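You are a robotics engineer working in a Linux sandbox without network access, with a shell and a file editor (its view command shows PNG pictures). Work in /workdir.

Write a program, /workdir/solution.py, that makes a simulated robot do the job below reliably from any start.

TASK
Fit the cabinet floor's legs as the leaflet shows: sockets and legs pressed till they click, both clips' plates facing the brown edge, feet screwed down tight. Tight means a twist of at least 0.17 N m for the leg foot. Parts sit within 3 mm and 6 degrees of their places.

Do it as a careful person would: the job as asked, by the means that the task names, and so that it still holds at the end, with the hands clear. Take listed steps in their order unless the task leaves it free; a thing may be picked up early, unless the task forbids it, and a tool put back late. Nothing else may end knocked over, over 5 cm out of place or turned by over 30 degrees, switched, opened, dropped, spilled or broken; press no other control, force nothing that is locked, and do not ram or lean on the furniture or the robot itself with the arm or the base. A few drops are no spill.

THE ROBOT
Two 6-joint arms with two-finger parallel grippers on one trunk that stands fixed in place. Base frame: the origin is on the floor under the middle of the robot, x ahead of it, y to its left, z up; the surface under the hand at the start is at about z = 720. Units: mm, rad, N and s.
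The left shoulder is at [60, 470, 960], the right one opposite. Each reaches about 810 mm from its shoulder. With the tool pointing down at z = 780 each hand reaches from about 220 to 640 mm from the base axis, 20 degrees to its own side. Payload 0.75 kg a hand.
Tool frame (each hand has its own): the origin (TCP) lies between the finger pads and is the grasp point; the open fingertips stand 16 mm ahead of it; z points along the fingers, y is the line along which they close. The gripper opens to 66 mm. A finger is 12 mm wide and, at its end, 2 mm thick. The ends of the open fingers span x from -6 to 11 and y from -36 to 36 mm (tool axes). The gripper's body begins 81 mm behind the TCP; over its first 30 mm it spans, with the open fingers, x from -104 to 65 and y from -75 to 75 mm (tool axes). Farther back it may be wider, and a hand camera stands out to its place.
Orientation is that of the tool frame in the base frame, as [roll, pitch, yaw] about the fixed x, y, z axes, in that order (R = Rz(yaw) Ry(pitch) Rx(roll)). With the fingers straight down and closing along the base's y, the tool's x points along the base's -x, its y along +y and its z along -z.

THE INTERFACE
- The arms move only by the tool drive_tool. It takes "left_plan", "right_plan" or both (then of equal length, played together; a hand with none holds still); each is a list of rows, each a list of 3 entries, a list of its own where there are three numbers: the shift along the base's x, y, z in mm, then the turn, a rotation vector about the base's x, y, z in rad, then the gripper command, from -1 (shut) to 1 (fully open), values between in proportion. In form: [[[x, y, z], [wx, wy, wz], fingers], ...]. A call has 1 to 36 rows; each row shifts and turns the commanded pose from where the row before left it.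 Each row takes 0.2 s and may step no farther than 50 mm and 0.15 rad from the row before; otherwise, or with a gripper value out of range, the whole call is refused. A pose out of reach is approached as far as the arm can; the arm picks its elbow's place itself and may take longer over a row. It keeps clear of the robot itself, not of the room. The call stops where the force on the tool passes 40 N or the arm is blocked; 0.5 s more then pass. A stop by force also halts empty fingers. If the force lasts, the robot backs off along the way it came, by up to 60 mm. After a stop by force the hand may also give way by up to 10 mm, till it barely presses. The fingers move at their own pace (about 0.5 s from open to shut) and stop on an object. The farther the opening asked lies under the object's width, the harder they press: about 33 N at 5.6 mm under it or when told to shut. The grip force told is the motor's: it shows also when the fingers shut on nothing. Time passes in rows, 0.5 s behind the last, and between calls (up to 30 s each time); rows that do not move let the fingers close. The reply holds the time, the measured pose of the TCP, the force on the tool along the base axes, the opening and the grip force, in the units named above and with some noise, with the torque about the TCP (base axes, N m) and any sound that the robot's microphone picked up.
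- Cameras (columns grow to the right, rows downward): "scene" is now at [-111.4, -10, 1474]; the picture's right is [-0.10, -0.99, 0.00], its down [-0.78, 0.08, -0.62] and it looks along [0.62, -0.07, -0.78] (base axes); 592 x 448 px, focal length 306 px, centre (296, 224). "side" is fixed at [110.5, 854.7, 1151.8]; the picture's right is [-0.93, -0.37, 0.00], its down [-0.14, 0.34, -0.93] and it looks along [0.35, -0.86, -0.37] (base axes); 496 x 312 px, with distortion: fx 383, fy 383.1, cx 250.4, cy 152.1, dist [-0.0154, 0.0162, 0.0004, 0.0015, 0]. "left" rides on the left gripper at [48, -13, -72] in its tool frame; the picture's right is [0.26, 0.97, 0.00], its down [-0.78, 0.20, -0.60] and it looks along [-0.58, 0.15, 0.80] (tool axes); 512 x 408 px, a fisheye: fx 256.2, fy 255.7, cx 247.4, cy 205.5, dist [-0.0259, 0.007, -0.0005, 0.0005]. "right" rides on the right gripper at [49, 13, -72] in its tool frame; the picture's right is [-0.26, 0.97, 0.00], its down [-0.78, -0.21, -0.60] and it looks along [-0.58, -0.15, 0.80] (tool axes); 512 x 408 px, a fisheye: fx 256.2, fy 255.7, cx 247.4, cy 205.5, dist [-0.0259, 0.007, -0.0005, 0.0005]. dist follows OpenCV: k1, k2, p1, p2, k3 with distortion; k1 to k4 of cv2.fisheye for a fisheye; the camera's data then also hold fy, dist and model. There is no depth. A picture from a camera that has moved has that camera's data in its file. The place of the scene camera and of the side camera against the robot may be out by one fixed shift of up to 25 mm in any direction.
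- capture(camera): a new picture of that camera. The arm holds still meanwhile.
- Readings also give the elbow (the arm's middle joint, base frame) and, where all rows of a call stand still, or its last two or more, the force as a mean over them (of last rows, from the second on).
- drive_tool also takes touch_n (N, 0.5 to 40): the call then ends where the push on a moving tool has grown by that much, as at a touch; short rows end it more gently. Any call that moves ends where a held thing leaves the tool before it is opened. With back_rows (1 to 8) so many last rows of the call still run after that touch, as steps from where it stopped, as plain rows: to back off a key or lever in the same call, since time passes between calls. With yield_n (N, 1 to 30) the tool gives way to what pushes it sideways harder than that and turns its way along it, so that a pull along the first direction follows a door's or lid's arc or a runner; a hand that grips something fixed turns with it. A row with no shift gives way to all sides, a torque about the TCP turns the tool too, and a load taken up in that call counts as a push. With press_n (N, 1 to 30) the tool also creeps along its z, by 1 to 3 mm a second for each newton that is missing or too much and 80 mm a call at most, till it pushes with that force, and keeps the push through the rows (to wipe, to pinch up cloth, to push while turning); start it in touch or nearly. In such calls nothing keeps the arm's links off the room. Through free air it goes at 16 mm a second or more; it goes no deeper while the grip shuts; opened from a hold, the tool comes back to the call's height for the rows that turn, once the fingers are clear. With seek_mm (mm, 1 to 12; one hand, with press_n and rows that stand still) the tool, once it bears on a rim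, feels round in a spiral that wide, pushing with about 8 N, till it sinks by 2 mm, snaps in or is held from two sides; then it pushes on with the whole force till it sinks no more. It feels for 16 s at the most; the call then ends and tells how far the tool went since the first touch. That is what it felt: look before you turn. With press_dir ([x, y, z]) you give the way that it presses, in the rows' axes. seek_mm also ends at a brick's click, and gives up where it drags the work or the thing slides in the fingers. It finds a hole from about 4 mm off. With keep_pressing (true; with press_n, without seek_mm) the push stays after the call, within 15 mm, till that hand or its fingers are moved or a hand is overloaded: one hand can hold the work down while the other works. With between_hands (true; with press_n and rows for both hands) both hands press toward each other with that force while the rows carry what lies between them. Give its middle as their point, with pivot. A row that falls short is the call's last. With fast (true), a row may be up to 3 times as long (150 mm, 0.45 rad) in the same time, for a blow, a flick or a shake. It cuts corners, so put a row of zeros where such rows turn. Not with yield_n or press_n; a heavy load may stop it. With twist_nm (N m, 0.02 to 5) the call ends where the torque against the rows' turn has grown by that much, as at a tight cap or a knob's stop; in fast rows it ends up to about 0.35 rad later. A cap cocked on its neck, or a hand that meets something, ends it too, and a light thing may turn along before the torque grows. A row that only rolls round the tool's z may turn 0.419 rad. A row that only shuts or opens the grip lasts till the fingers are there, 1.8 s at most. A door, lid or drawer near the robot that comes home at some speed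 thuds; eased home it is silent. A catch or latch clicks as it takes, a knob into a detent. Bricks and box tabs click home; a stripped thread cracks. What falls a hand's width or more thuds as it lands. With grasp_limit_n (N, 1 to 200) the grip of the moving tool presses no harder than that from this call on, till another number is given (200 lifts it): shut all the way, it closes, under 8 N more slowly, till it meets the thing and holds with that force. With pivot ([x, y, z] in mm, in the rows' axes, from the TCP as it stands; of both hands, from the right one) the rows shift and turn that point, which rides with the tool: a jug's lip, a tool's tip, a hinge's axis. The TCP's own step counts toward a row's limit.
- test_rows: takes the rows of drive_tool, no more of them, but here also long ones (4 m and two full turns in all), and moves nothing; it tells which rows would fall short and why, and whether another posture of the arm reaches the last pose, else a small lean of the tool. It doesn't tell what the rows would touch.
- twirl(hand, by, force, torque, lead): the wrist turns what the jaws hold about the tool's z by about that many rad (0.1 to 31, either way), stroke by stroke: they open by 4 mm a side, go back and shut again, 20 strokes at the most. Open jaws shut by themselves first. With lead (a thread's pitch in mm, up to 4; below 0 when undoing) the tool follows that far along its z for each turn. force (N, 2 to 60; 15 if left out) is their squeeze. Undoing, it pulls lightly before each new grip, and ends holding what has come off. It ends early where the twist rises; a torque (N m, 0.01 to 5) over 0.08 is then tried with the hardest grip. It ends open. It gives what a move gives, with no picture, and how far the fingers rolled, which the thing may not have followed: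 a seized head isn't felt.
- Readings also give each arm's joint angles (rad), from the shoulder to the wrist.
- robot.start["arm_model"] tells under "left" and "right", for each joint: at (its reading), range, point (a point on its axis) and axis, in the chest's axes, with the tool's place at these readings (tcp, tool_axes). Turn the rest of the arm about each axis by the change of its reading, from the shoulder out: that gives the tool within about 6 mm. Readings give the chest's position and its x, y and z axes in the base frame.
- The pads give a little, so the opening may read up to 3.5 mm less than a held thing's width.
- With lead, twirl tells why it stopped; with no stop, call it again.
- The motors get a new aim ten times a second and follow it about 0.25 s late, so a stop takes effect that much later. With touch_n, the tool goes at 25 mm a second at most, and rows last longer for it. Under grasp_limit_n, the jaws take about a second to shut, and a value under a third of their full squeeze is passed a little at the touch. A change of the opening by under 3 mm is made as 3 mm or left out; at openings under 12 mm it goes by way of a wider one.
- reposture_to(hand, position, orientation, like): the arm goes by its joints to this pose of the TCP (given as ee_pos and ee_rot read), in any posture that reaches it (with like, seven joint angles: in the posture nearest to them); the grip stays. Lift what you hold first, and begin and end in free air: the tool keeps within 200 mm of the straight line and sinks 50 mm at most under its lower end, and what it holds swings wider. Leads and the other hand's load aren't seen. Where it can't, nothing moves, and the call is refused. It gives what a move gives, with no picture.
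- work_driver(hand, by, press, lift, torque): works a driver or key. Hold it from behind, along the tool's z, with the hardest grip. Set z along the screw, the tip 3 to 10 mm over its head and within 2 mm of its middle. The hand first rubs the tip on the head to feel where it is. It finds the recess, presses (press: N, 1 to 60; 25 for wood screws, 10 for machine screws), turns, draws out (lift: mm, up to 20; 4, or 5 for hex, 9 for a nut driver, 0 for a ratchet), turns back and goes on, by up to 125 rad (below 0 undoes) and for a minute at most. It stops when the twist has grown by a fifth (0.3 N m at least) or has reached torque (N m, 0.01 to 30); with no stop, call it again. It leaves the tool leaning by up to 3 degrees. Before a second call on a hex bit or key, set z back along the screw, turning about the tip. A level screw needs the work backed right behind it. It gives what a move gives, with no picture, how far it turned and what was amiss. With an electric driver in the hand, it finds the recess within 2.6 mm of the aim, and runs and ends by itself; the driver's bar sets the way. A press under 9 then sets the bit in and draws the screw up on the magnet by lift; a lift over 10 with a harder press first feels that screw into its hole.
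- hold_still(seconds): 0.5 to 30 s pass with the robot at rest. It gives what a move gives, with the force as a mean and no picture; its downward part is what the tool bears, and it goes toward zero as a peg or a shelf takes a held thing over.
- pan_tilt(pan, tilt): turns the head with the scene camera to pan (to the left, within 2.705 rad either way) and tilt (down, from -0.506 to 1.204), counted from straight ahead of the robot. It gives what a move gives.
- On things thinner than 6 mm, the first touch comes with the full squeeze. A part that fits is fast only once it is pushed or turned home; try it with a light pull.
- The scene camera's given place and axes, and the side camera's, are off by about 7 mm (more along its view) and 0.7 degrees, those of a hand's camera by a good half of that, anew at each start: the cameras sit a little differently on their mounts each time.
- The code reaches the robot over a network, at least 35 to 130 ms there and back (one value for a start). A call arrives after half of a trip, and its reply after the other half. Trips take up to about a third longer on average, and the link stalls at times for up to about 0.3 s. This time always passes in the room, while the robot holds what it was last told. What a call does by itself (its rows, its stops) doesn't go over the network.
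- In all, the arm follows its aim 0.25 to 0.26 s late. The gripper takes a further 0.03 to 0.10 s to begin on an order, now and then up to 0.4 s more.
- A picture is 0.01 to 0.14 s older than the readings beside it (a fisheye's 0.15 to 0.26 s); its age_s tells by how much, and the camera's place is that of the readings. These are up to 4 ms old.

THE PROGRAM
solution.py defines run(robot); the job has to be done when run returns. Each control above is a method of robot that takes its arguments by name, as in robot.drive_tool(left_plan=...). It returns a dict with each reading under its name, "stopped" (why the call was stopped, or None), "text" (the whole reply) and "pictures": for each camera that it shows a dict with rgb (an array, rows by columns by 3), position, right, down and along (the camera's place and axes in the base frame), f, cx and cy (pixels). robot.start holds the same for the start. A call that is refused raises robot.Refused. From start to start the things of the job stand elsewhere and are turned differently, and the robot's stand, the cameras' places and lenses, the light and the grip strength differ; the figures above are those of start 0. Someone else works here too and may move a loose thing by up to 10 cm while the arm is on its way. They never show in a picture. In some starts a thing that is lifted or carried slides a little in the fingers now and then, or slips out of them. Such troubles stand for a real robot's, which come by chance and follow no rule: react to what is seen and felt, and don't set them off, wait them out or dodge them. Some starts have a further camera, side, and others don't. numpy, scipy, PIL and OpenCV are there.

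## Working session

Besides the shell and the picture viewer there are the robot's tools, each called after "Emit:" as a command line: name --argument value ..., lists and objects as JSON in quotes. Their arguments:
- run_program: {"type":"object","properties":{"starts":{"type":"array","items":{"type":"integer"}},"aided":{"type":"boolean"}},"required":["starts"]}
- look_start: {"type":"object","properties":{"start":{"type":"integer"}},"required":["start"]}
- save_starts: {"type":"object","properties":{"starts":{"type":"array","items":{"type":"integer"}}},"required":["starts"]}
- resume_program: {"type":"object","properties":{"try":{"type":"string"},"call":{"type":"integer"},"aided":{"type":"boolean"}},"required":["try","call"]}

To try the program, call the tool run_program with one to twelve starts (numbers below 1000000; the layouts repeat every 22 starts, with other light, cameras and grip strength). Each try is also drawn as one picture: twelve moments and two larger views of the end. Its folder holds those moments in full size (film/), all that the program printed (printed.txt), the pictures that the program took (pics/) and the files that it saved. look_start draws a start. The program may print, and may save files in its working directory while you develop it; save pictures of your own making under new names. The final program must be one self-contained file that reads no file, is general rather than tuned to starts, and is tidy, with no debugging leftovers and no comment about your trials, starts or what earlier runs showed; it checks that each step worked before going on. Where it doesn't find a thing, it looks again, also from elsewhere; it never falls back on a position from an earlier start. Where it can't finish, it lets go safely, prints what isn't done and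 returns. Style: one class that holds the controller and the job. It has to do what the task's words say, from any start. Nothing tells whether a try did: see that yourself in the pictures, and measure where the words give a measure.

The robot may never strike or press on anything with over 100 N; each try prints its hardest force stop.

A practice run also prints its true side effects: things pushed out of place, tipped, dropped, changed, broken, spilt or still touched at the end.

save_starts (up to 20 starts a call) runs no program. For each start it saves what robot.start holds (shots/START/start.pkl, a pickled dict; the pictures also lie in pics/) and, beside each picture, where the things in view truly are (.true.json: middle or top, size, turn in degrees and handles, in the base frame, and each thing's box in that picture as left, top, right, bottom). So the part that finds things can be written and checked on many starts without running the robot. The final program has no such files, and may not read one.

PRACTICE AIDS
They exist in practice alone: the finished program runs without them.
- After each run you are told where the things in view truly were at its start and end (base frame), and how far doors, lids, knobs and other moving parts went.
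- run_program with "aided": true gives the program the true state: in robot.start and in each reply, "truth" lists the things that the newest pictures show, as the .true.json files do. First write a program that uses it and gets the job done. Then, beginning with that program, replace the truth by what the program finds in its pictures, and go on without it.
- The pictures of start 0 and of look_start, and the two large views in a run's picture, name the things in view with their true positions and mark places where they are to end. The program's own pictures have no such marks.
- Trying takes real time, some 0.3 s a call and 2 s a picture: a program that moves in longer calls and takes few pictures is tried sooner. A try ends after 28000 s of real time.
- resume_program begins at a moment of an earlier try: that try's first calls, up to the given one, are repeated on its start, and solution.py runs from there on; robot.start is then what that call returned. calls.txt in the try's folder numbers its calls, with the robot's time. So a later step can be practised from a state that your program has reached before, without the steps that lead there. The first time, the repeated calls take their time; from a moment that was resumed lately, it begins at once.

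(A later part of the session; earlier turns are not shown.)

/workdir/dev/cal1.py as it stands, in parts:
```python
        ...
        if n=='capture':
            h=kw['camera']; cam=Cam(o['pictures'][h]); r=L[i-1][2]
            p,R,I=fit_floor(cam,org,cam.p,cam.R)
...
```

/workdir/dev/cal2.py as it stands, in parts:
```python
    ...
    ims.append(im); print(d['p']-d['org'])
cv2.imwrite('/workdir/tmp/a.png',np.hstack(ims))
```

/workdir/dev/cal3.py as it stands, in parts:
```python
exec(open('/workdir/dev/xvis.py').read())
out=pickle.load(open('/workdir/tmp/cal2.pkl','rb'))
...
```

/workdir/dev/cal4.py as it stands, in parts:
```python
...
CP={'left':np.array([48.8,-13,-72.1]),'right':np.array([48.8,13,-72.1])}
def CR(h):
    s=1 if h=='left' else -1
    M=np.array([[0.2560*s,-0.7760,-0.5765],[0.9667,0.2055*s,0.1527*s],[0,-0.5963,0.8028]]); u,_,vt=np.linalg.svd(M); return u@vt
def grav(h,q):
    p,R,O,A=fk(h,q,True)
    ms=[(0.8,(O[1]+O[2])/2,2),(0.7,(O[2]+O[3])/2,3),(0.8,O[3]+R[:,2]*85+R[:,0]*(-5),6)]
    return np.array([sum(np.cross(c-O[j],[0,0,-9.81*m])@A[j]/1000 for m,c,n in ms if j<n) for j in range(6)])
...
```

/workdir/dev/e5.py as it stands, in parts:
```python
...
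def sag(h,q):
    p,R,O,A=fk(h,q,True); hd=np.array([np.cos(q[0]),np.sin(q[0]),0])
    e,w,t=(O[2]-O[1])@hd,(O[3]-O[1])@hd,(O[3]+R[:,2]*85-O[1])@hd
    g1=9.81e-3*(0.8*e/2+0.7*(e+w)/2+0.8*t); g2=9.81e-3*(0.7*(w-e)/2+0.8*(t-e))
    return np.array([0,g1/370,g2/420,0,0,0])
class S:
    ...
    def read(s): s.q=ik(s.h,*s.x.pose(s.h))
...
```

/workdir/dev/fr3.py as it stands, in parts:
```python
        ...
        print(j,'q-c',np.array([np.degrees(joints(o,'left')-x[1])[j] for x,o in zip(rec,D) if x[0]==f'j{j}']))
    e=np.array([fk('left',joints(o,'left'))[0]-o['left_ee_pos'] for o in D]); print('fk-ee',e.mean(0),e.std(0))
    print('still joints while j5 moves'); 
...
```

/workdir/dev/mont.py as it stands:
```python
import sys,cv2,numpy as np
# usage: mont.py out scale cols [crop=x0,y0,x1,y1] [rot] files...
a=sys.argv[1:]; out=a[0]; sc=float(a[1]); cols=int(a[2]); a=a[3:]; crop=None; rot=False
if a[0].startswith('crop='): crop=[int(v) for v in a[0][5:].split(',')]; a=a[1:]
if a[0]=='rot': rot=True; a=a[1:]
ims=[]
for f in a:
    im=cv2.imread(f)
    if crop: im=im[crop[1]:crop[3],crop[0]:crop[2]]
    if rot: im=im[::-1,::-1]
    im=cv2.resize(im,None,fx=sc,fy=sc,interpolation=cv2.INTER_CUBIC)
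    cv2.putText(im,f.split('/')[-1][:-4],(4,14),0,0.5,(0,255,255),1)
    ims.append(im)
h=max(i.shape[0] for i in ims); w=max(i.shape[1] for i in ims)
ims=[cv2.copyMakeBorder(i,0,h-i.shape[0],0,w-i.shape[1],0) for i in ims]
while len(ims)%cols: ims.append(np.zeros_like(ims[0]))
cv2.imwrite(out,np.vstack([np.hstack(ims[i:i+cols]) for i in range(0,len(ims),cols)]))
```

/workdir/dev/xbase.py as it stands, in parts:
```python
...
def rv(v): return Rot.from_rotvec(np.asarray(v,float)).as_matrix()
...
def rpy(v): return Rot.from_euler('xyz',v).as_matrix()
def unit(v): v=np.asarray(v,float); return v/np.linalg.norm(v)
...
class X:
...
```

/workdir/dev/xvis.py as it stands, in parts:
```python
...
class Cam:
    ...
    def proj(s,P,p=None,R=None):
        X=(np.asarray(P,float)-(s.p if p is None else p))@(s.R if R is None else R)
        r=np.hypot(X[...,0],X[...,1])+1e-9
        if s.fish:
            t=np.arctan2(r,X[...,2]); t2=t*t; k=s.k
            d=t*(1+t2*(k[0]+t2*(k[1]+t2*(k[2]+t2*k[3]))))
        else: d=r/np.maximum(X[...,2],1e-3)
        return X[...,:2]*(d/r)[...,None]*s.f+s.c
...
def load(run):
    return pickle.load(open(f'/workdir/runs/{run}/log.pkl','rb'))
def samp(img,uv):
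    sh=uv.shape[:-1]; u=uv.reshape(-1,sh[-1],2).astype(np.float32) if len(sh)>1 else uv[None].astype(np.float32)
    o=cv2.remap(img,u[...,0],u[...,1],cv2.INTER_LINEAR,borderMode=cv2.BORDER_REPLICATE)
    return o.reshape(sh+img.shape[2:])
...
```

View /workdir/tmp/c.png

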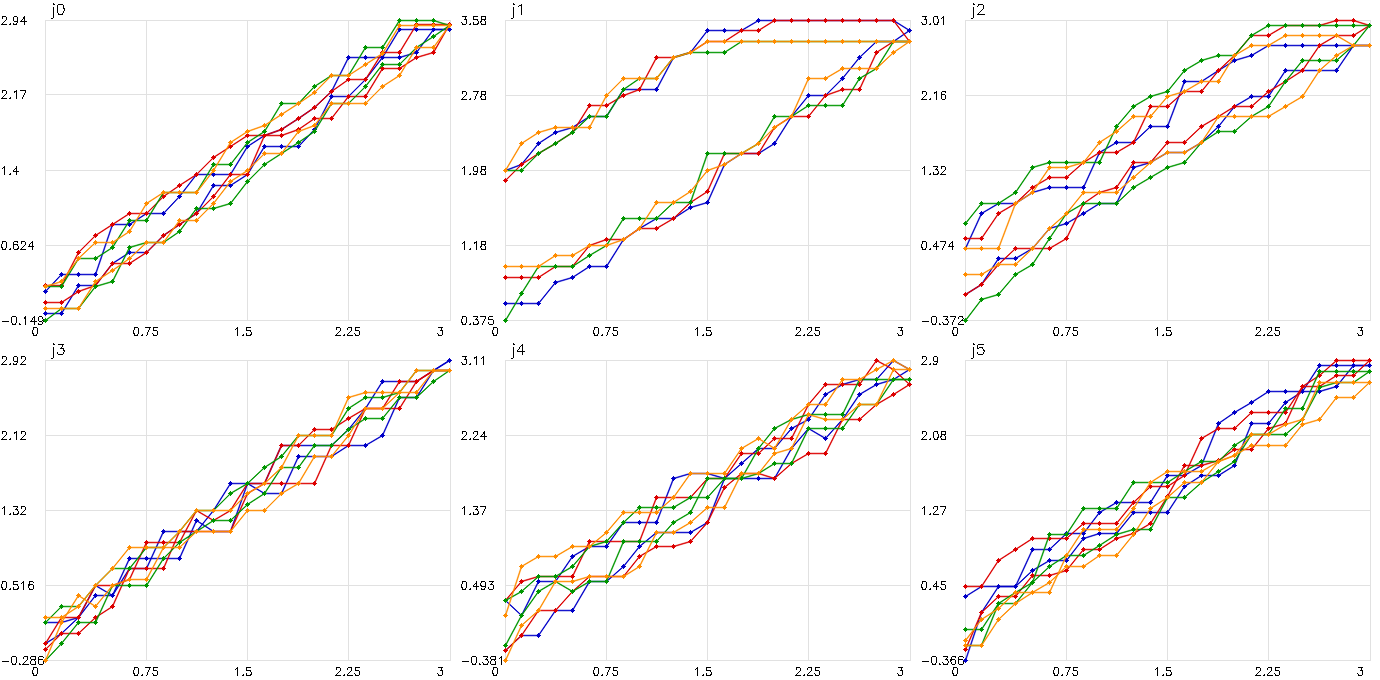

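View /workdir/tmp/b.png

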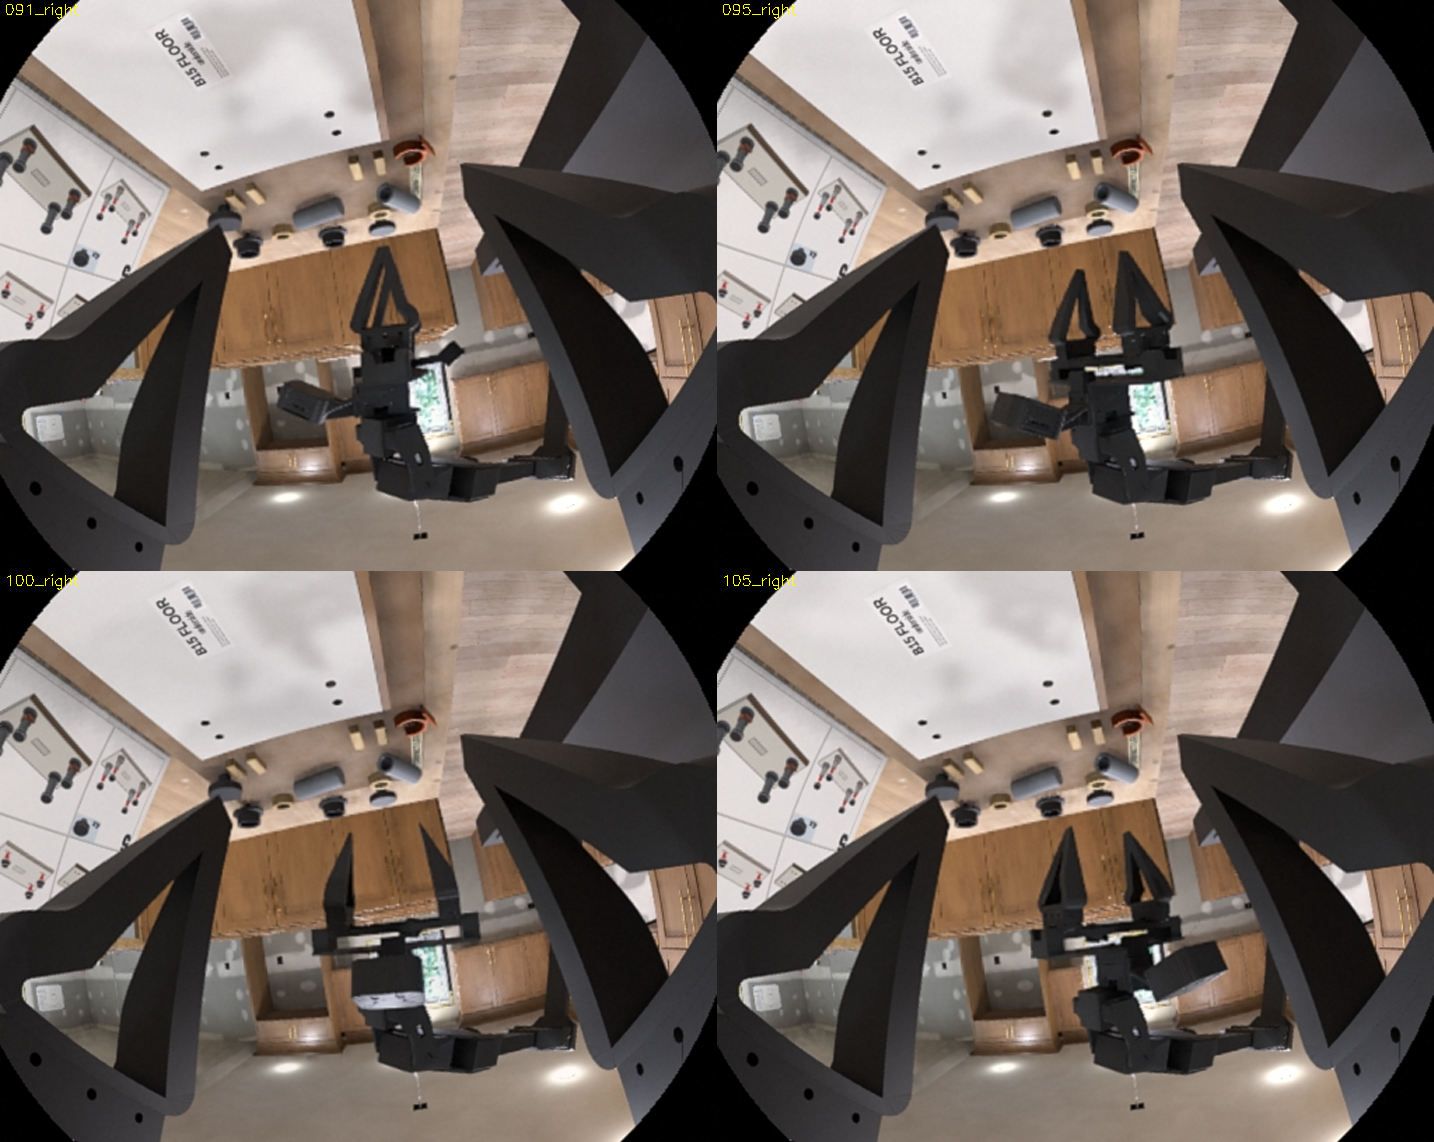

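```bash
cd /workdir/dev
cat > gshape.py <<'EOF'
exec(open('/workdir/dev/xvis.py').read())
L=load('006_start0'); caps=[i for i,(n,k,o) in enumerate(L) if n=='capture' and k['camera']=='right'][6:]
ims=[]
for i,pl in ((caps[0],0),(caps[2],1)):
    cam=Cam(L[i][2]['pictures']['right']); r=L[i-1][2]; P=np.array(r['left_ee_pos']); Q=rpy(r['left_ee_rot'])
    a,z=np.meshgrid(np.arange(-160,120,.4),np.arange(-260,50,.4)); X=np.stack([a*(pl==0),a*(pl==1),z],-1)
    im=samp(cam.rgb,cam.proj(P+X@Q.T))[...,::-1].astype(float); im=(255*(im/255)**.6).astype(np.uint8)
    for v in range(-160,120,20): k=int((v+160)/.4); im[::4,k]=(0,0,255); cv2.putText(im,str(v),(k,12),0,.38,(255,0,0))
    for v in range(-260,50,20): k=int((v+260)/.4); im[k,::4]=(0,0,255); cv2.putText(im,str(v),(0,k),0,.38,(255,0,0))
    ims.append(im)
cv2.imwrite('/workdir/tmp/a.png',np.hstack(ims))
EOF
python3 gshape.py; cd ..; P=runs/006_start0/pics; python3 dev/mont.py tmp/b.png 1 3 $P/006_left.png $P/011_left.png $P/013_left.png $P/072_right.png $P/076_right.png $P/079_right.png
```

```text
(no output)
```

View /workdir/tmp/a.png

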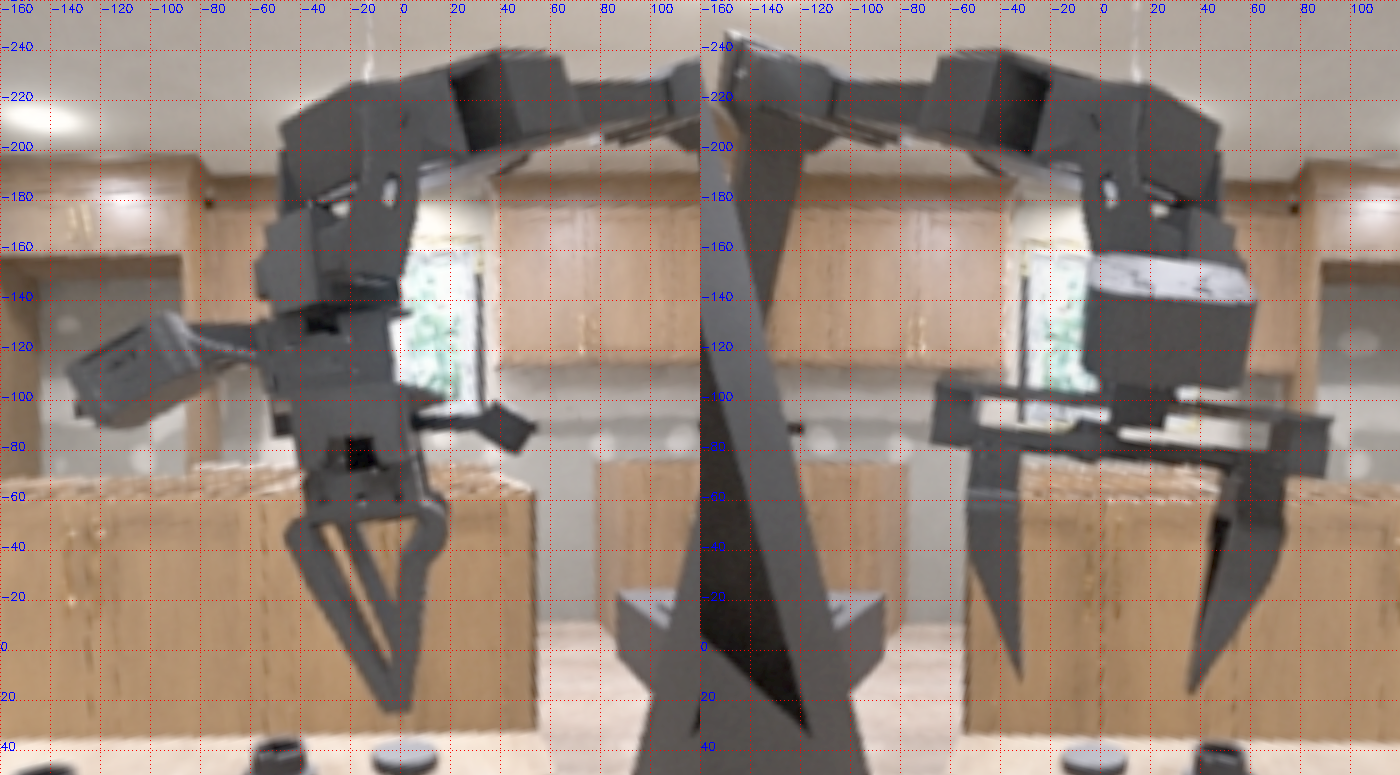

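View /workdir/tmp/b.png

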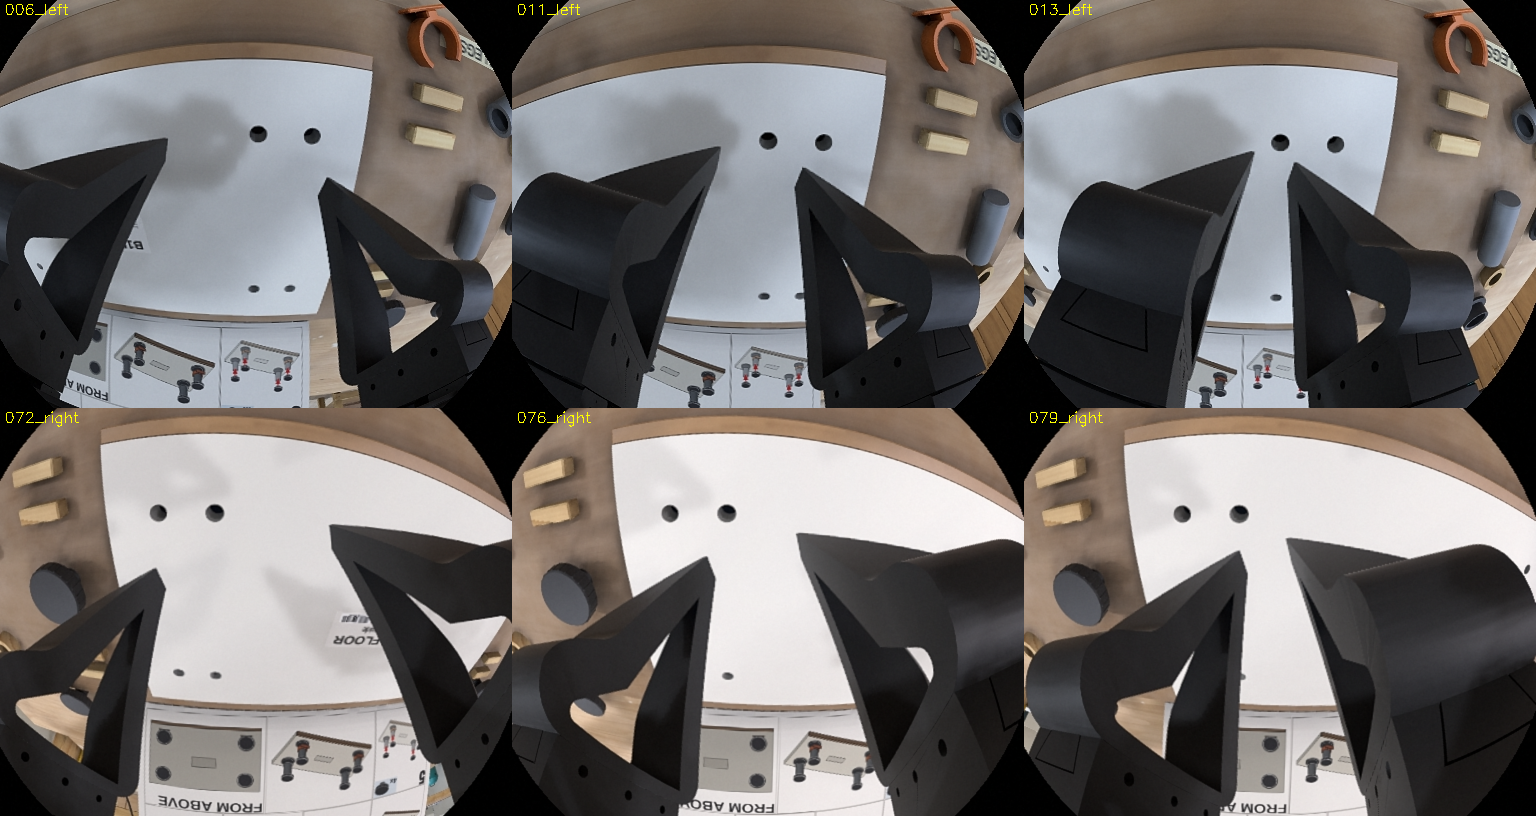

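```bash
cd /workdir/dev
cat > fing.py <<'EOF'
exec(open('/workdir/dev/cal4.py').read().split("def grav(")[0])
def lines(g,w):
    x0,x1,zt,dy,th,sfar,sx,sy,ky=g; P=[];T=[];O=[]
    for s in (1,-1):
        y=w/2+dy
        for a,b,o,n in (((x0,y,zt),(x1,y,zt),(0,0,1),4),((x0,y,zt),(x0-sfar*45,y+ky*45,zt-45),(-1,-1,0),12),((x1,y+th,zt),(x1+sx*35,y+th+sy*35,zt-35),(1,1,0),12)):
            a=np.array(a)*[1,s,1];b=np.array(b)*[1,s,1]
            for t in np.linspace(.15,.85,n) if n==4 else np.linspace(.06,1,n): P.append(a+(b-a)*t);T.append(unit(b-a));O.append(np.array(o)*[1,s,1])
    return np.array(P),np.array(T),np.array(O)
def meas(cam,P,T,O,p,R,reach):
    u=cam.proj(P,p,R); a=cam.proj(P+.3*T,p,R)-u; b=cam.proj(P+.3*O,p,R)-u
    n=np.c_[a[:,1],-a[:,0]]; n/=np.linalg.norm(n,axis=1)[:,None]; n*=np.sign((n*b).sum(1))[:,None]
    B=cv2.GaussianBlur(cam.rgb.astype(np.float32).mean(2),(0,0),.6); s=np.arange(-reach-2,reach+2.01,.5)
    v=samp(B,u[:,None]+s[None,:,None]*n[:,None]); g=v[:,4:]-v[:,:-4]; g2=g*(v[:,:-4]<110)
    j=np.clip(g2.argmax(1),1,g.shape[1]-2); i=np.arange(len(P)); a,b,c=g[i,j-1],g[i,j],g[i,j+1]
    off=s[2:-2][j]+.5*np.clip(.5*(a-c)/np.minimum(a-2*b+c,-1e-3),-1,1)
    return u+off[:,None]*n,n,(g2[i,j]>35)&(b>=a)&(b>=c)
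sets=[]
for st in (0,2,4,8):
    L=load(f'006_start{st}')
    for h in ('left','right'):
        ii=[i for i,(n,k,o) in enumerate(L) if n=='capture' and k['camera']==h][:4]
        sets.append((st,h,[(Cam(L[i][2]['pictures'][h]),L[i-1][2][h+'_opening']) for i in ii]))
print([w for c,w in sets[0][2]])
g0=np.array([-4,6,16,1,1,.3,.15,.35,0]); x=np.r_[g0,np.zeros(6*len(sets))]
def pose(k,x): h=sets[k][1]; y=x[9+6*k:15+6*k]; return CP[h]+y[:3],rv(y[3:]/100)@CR(h)
for reach in (25,20,12,6,3,2):
    M=[[meas(c,*lines(x[:9],w),*pose(k,x),reach) for c,w in S[2]] for k,S in enumerate(sets)]
    def res(x):
        e=[]
        for k,S in enumerate(sets):
            for (c,w),(t,n,ok) in zip(S[2],M[k]): e.append(((c.proj(lines(x[:9],w)[0],*pose(k,x))-t)*n).sum(1)[ok])
        return np.r_[np.concatenate(e),(x[9:].reshape(-1,6)/[10,10,10,2,2,2]).ravel(),(x[2]-16)*10]
    s=least_squares(res,x,loss='cauchy',f_scale=max(.4,reach/6),max_nfev=12); x=s.x; print(reach,x[:9],np.median(np.abs(s.fun)),np.mean(np.abs(s.fun)<1))
for k,S in enumerate(sets): print(S[:2],x[9+6*k:12+6*k],np.degrees(x[12+6*k:15+6*k]/100))
print(x[:9].round(3).tolist())
ims=[]
for k in (0,1,2,5):
    c,w=sets[k][2][0]; im=cv2.resize(c.rgb[90:290,130:370,::-1],None,fx=3,fy=3,interpolation=cv2.INTER_CUBIC)
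    for u in c.proj(lines(x[:9],w)[0],*pose(k,x)): cv2.circle(im,(int((u[0]-130+.5)*3),int((u[1]-90+.5)*3)),1,(0,0,255),-1)
    ims.append(im)
cv2.imwrite('/workdir/tmp/a.png',np.hstack(ims[:2]))
EOF
time python3 fing.py
```

```text
[66.0, 50.0, 33.0, 16.0]
25 [-2.87  7.87 16.85  0.79  2.07  0.32  0.2   0.43  0.09] 0.9228670830559461 0.5276752767527675
20 [-0.81  9.09 15.26 -0.02  2.35  0.36  0.21  0.44  0.1 ] 0.14128179659046813 0.974102413184226
12 [ 0.18  9.95 16.   -0.02  2.03  0.36  0.2   0.44  0.1 ] 0.11171881843798527 0.994815668202765
6 [ 0.27 10.03 16.   -0.03  2.06  0.36  0.2   0.44  0.1 ] 0.10537734212371501 0.9982668977469671
3 [-0.23  9.51 16.   -0.04  2.09  0.36  0.2   0.44  0.1 ] 0.10293123226915443 0.9988425925925926
2 [-0.46  9.28 16.   -0.04  2.08  0.36  0.2   0.44  0.1 ] 0.10442433811322996 0.9994212962962963
(0, 'left') [ 1.2   0.2  -1.94] [-0.21  0.44 -0.38]
(0, 'right') [-8.12 -1.43  3.28] [-0.02 -0.4  -0.06]
(2, 'left') [ 1.71 -1.83 -1.99] [-0.21  0.19 -0.27]
(2, 'right') [-0.49  3.42  2.97] [-0.48  0.18  0.02]
(4, 'left') [ 1.34  0.4  -0.5 ] [-0.22 -0.23 -0.21]
(4, 'right') [-2.35  2.42  0.97] [-0.01 -0.44 -0.1 ]
(8, 'left') [-5.27  1.92  3.61] [-0.2   0.05 -0.21]
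(8, 'right') [ 3.68 -0.46 -7.68] [-0.29 -0.05  0.16]
[-0.464, 9.281, 16.0, -0.038, 2.078, 0.364, 0.201, 0.436, 0.102]
real	0m35.069s
user	0m38.838s
sys	0m0.112s
```

View /workdir/tmp/a.png

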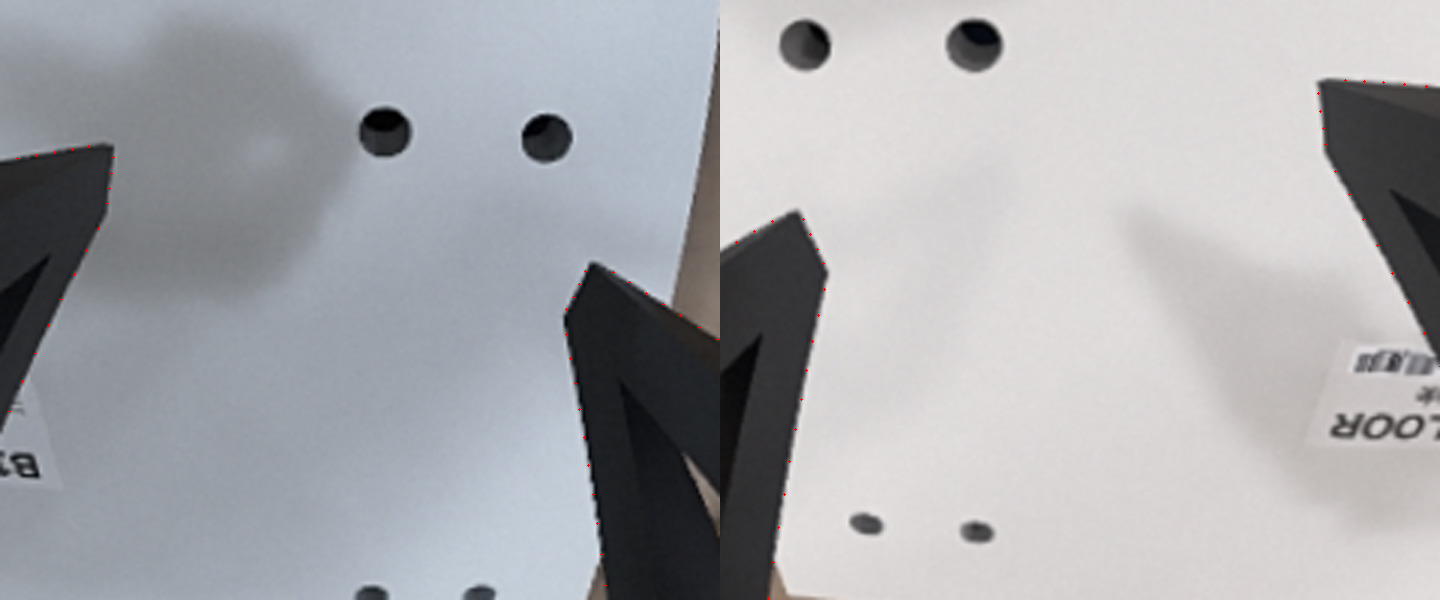

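```bash
cd /workdir; ls; ls dev runs; cat dev/xbase.py
```

```text
dev
pics
runs
shots
solution.py
start0
tmp
dev:
cal1.py
cal2.py
cal3.py
cal4.py
e1.py
e2.py
e3.py
e4.py
e5.py
e6.py
fing.py
fr1.py
fr2.py
fr3.py
gshape.py
mont.py
plot.py
xbase.py
xvis.py

runs:
002_start0
003_start0
003_start2
003_start4
004_start0
005_start0
005_start4
006_start0
006_start2
006_start4
006_start8
007_start0
import numpy as np, cv2, pickle, time
from scipy.spatial.transform import Rotation as Rot
np.set_printoptions(precision=2, suppress=True, linewidth=160)
def rv(v): return Rot.from_rotvec(np.asarray(v,float)).as_matrix()
def lg(R): return Rot.from_matrix(R).as_rotvec()
def rpy(v): return Rot.from_euler('xyz',v).as_matrix()
def unit(v): v=np.asarray(v,float); return v/np.linalg.norm(v)
DOWN=np.diag([-1.,1,-1])
def Rz(a): return rv([0,0,a])
def Ry(a): return rv([0,a,0])
def Rx(a): return rv([a,0,0])
class X:
    def __init__(s, robot):
        s.r=robot; s.last=robot.start; s.log=[('start',{},robot.start)]
        s.cmd={h:s.pose(h) for h in ('left','right')}
        s.g={'left':1.,'right':1.}
    def call(s,name,**kw):
        o=getattr(s.r,name)(**kw)
        s.log.append((name,kw,o))
        if 'left_ee_pos' in o or 'right_ee_pos' in o: s.last={**s.last,**o}
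        return o
    def pose(s,h): return np.array(s.last[h+'_ee_pos'],float), rpy(s.last[h+'_ee_rot'])
    def rows(s,p0,R0,p,R,g,step=30,ang=0.12):
        d=p-p0; w=lg(R@R0.T)
        n=int(max(1,np.ceil(np.linalg.norm(d)/step),np.ceil(np.linalg.norm(w)/ang)))
        return [[(d/n).tolist(),(w/n).tolist(),g]]*n
    def go(s,h,p,R,g=None,frm='meas',step=30,**kw):
        if g is not None: s.g[h]=g
        p=np.array(p,float)
        p0,R0=s.pose(h) if frm=='meas' else s.cmd[h]
        rows=s.rows(p0,R0,p,R,s.g[h],step)
        for i in range(0,len(rows),36):
            o=s.call('drive_tool',**{h+'_plan':rows[i:i+36]},**kw)
        s.cmd[h]=(p,R)
        q,Q=s.pose(h)
        say(len(s.log)-1,h,'go',p,'err',q-p,np.degrees(lg(Q@R.T)),'F',o[h+'_ft_force'],o['stopped'],'t',o['time_s'])
        return o
    def cap(s,c): return s.call('capture',camera=c)
    def save(s): pickle.dump(s.log,open('log.pkl','wb'))
# ---- kinematics: q = [heading, shoulder, elbow, forearm roll, wrist pitch, tool roll] in right-arm signs
SH={'left':np.array([60.,470,960]),'right':np.array([60.,-470,960])}
L1=np.hypot(60,300); A1=np.arctan2(60,300); L2=300.; L3=199.7
def joints(o,h):
    q=np.array(o[h+'_joint angles'],float)[[0,1,3,4,5,6]]
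    if h=='left': q*=np.array([-1,1,1,-1,1,-1])
    return q
def fk(h,q,full=False):
    R1=Rz(q[0]); R2=R1@Ry(q[1]); e=SH[h]+R2@np.array([60,0,300.])
    R3=R2@Ry(q[2]-np.pi/2); w=e+R3[:,0]*L2
    R4=R3@Rx(q[3]); R5=R4@Ry(q[4]); R6=R5@Rx(q[5])
    p=w+R6[:,0]*L3; R=R6@np.array([[0,0,1.],[0,1,0],[-1,0,0]])
    if full: return p,R,[SH[h],SH[h],e,w,w,w],[R1[:,2],R2[:,1],R3[:,1],R4[:,0],R5[:,1],R6[:,0]]
    return p,R
def ik(h,p,R):
    w=np.asarray(p,float)-L3*R[:,2]-SH[h]; d=np.linalg.norm(w)
    if d>L1+L2-1e-3 or d<120: return None
    q0=np.arctan2(w[1],w[0]); r=np.hypot(w[0],w[1])
    a=np.arccos((L1**2+d*d-L2**2)/(2*L1*d)); b=np.arccos((L1**2+L2**2-d*d)/(2*L1*L2))
    q1=np.arctan2(r,w[2])-a-A1; q2=np.pi-b+A1
    R3=Rz(q0)@Ry(q1+q2-np.pi/2)
    M=R3.T@R@np.array([[0,0,1.],[0,1,0],[-1,0,0]]).T
    q4=np.arccos(np.clip(M[0,0],-1,1)); q3=np.arctan2(M[1,0],-M[2,0]); q5=np.arctan2(M[0,1],M[0,2])
    return np.array([q0,q1,q2,q3,q4,q5])
def say(*a):
    with open('out.txt','a') as f: print(*a,file=f)
```

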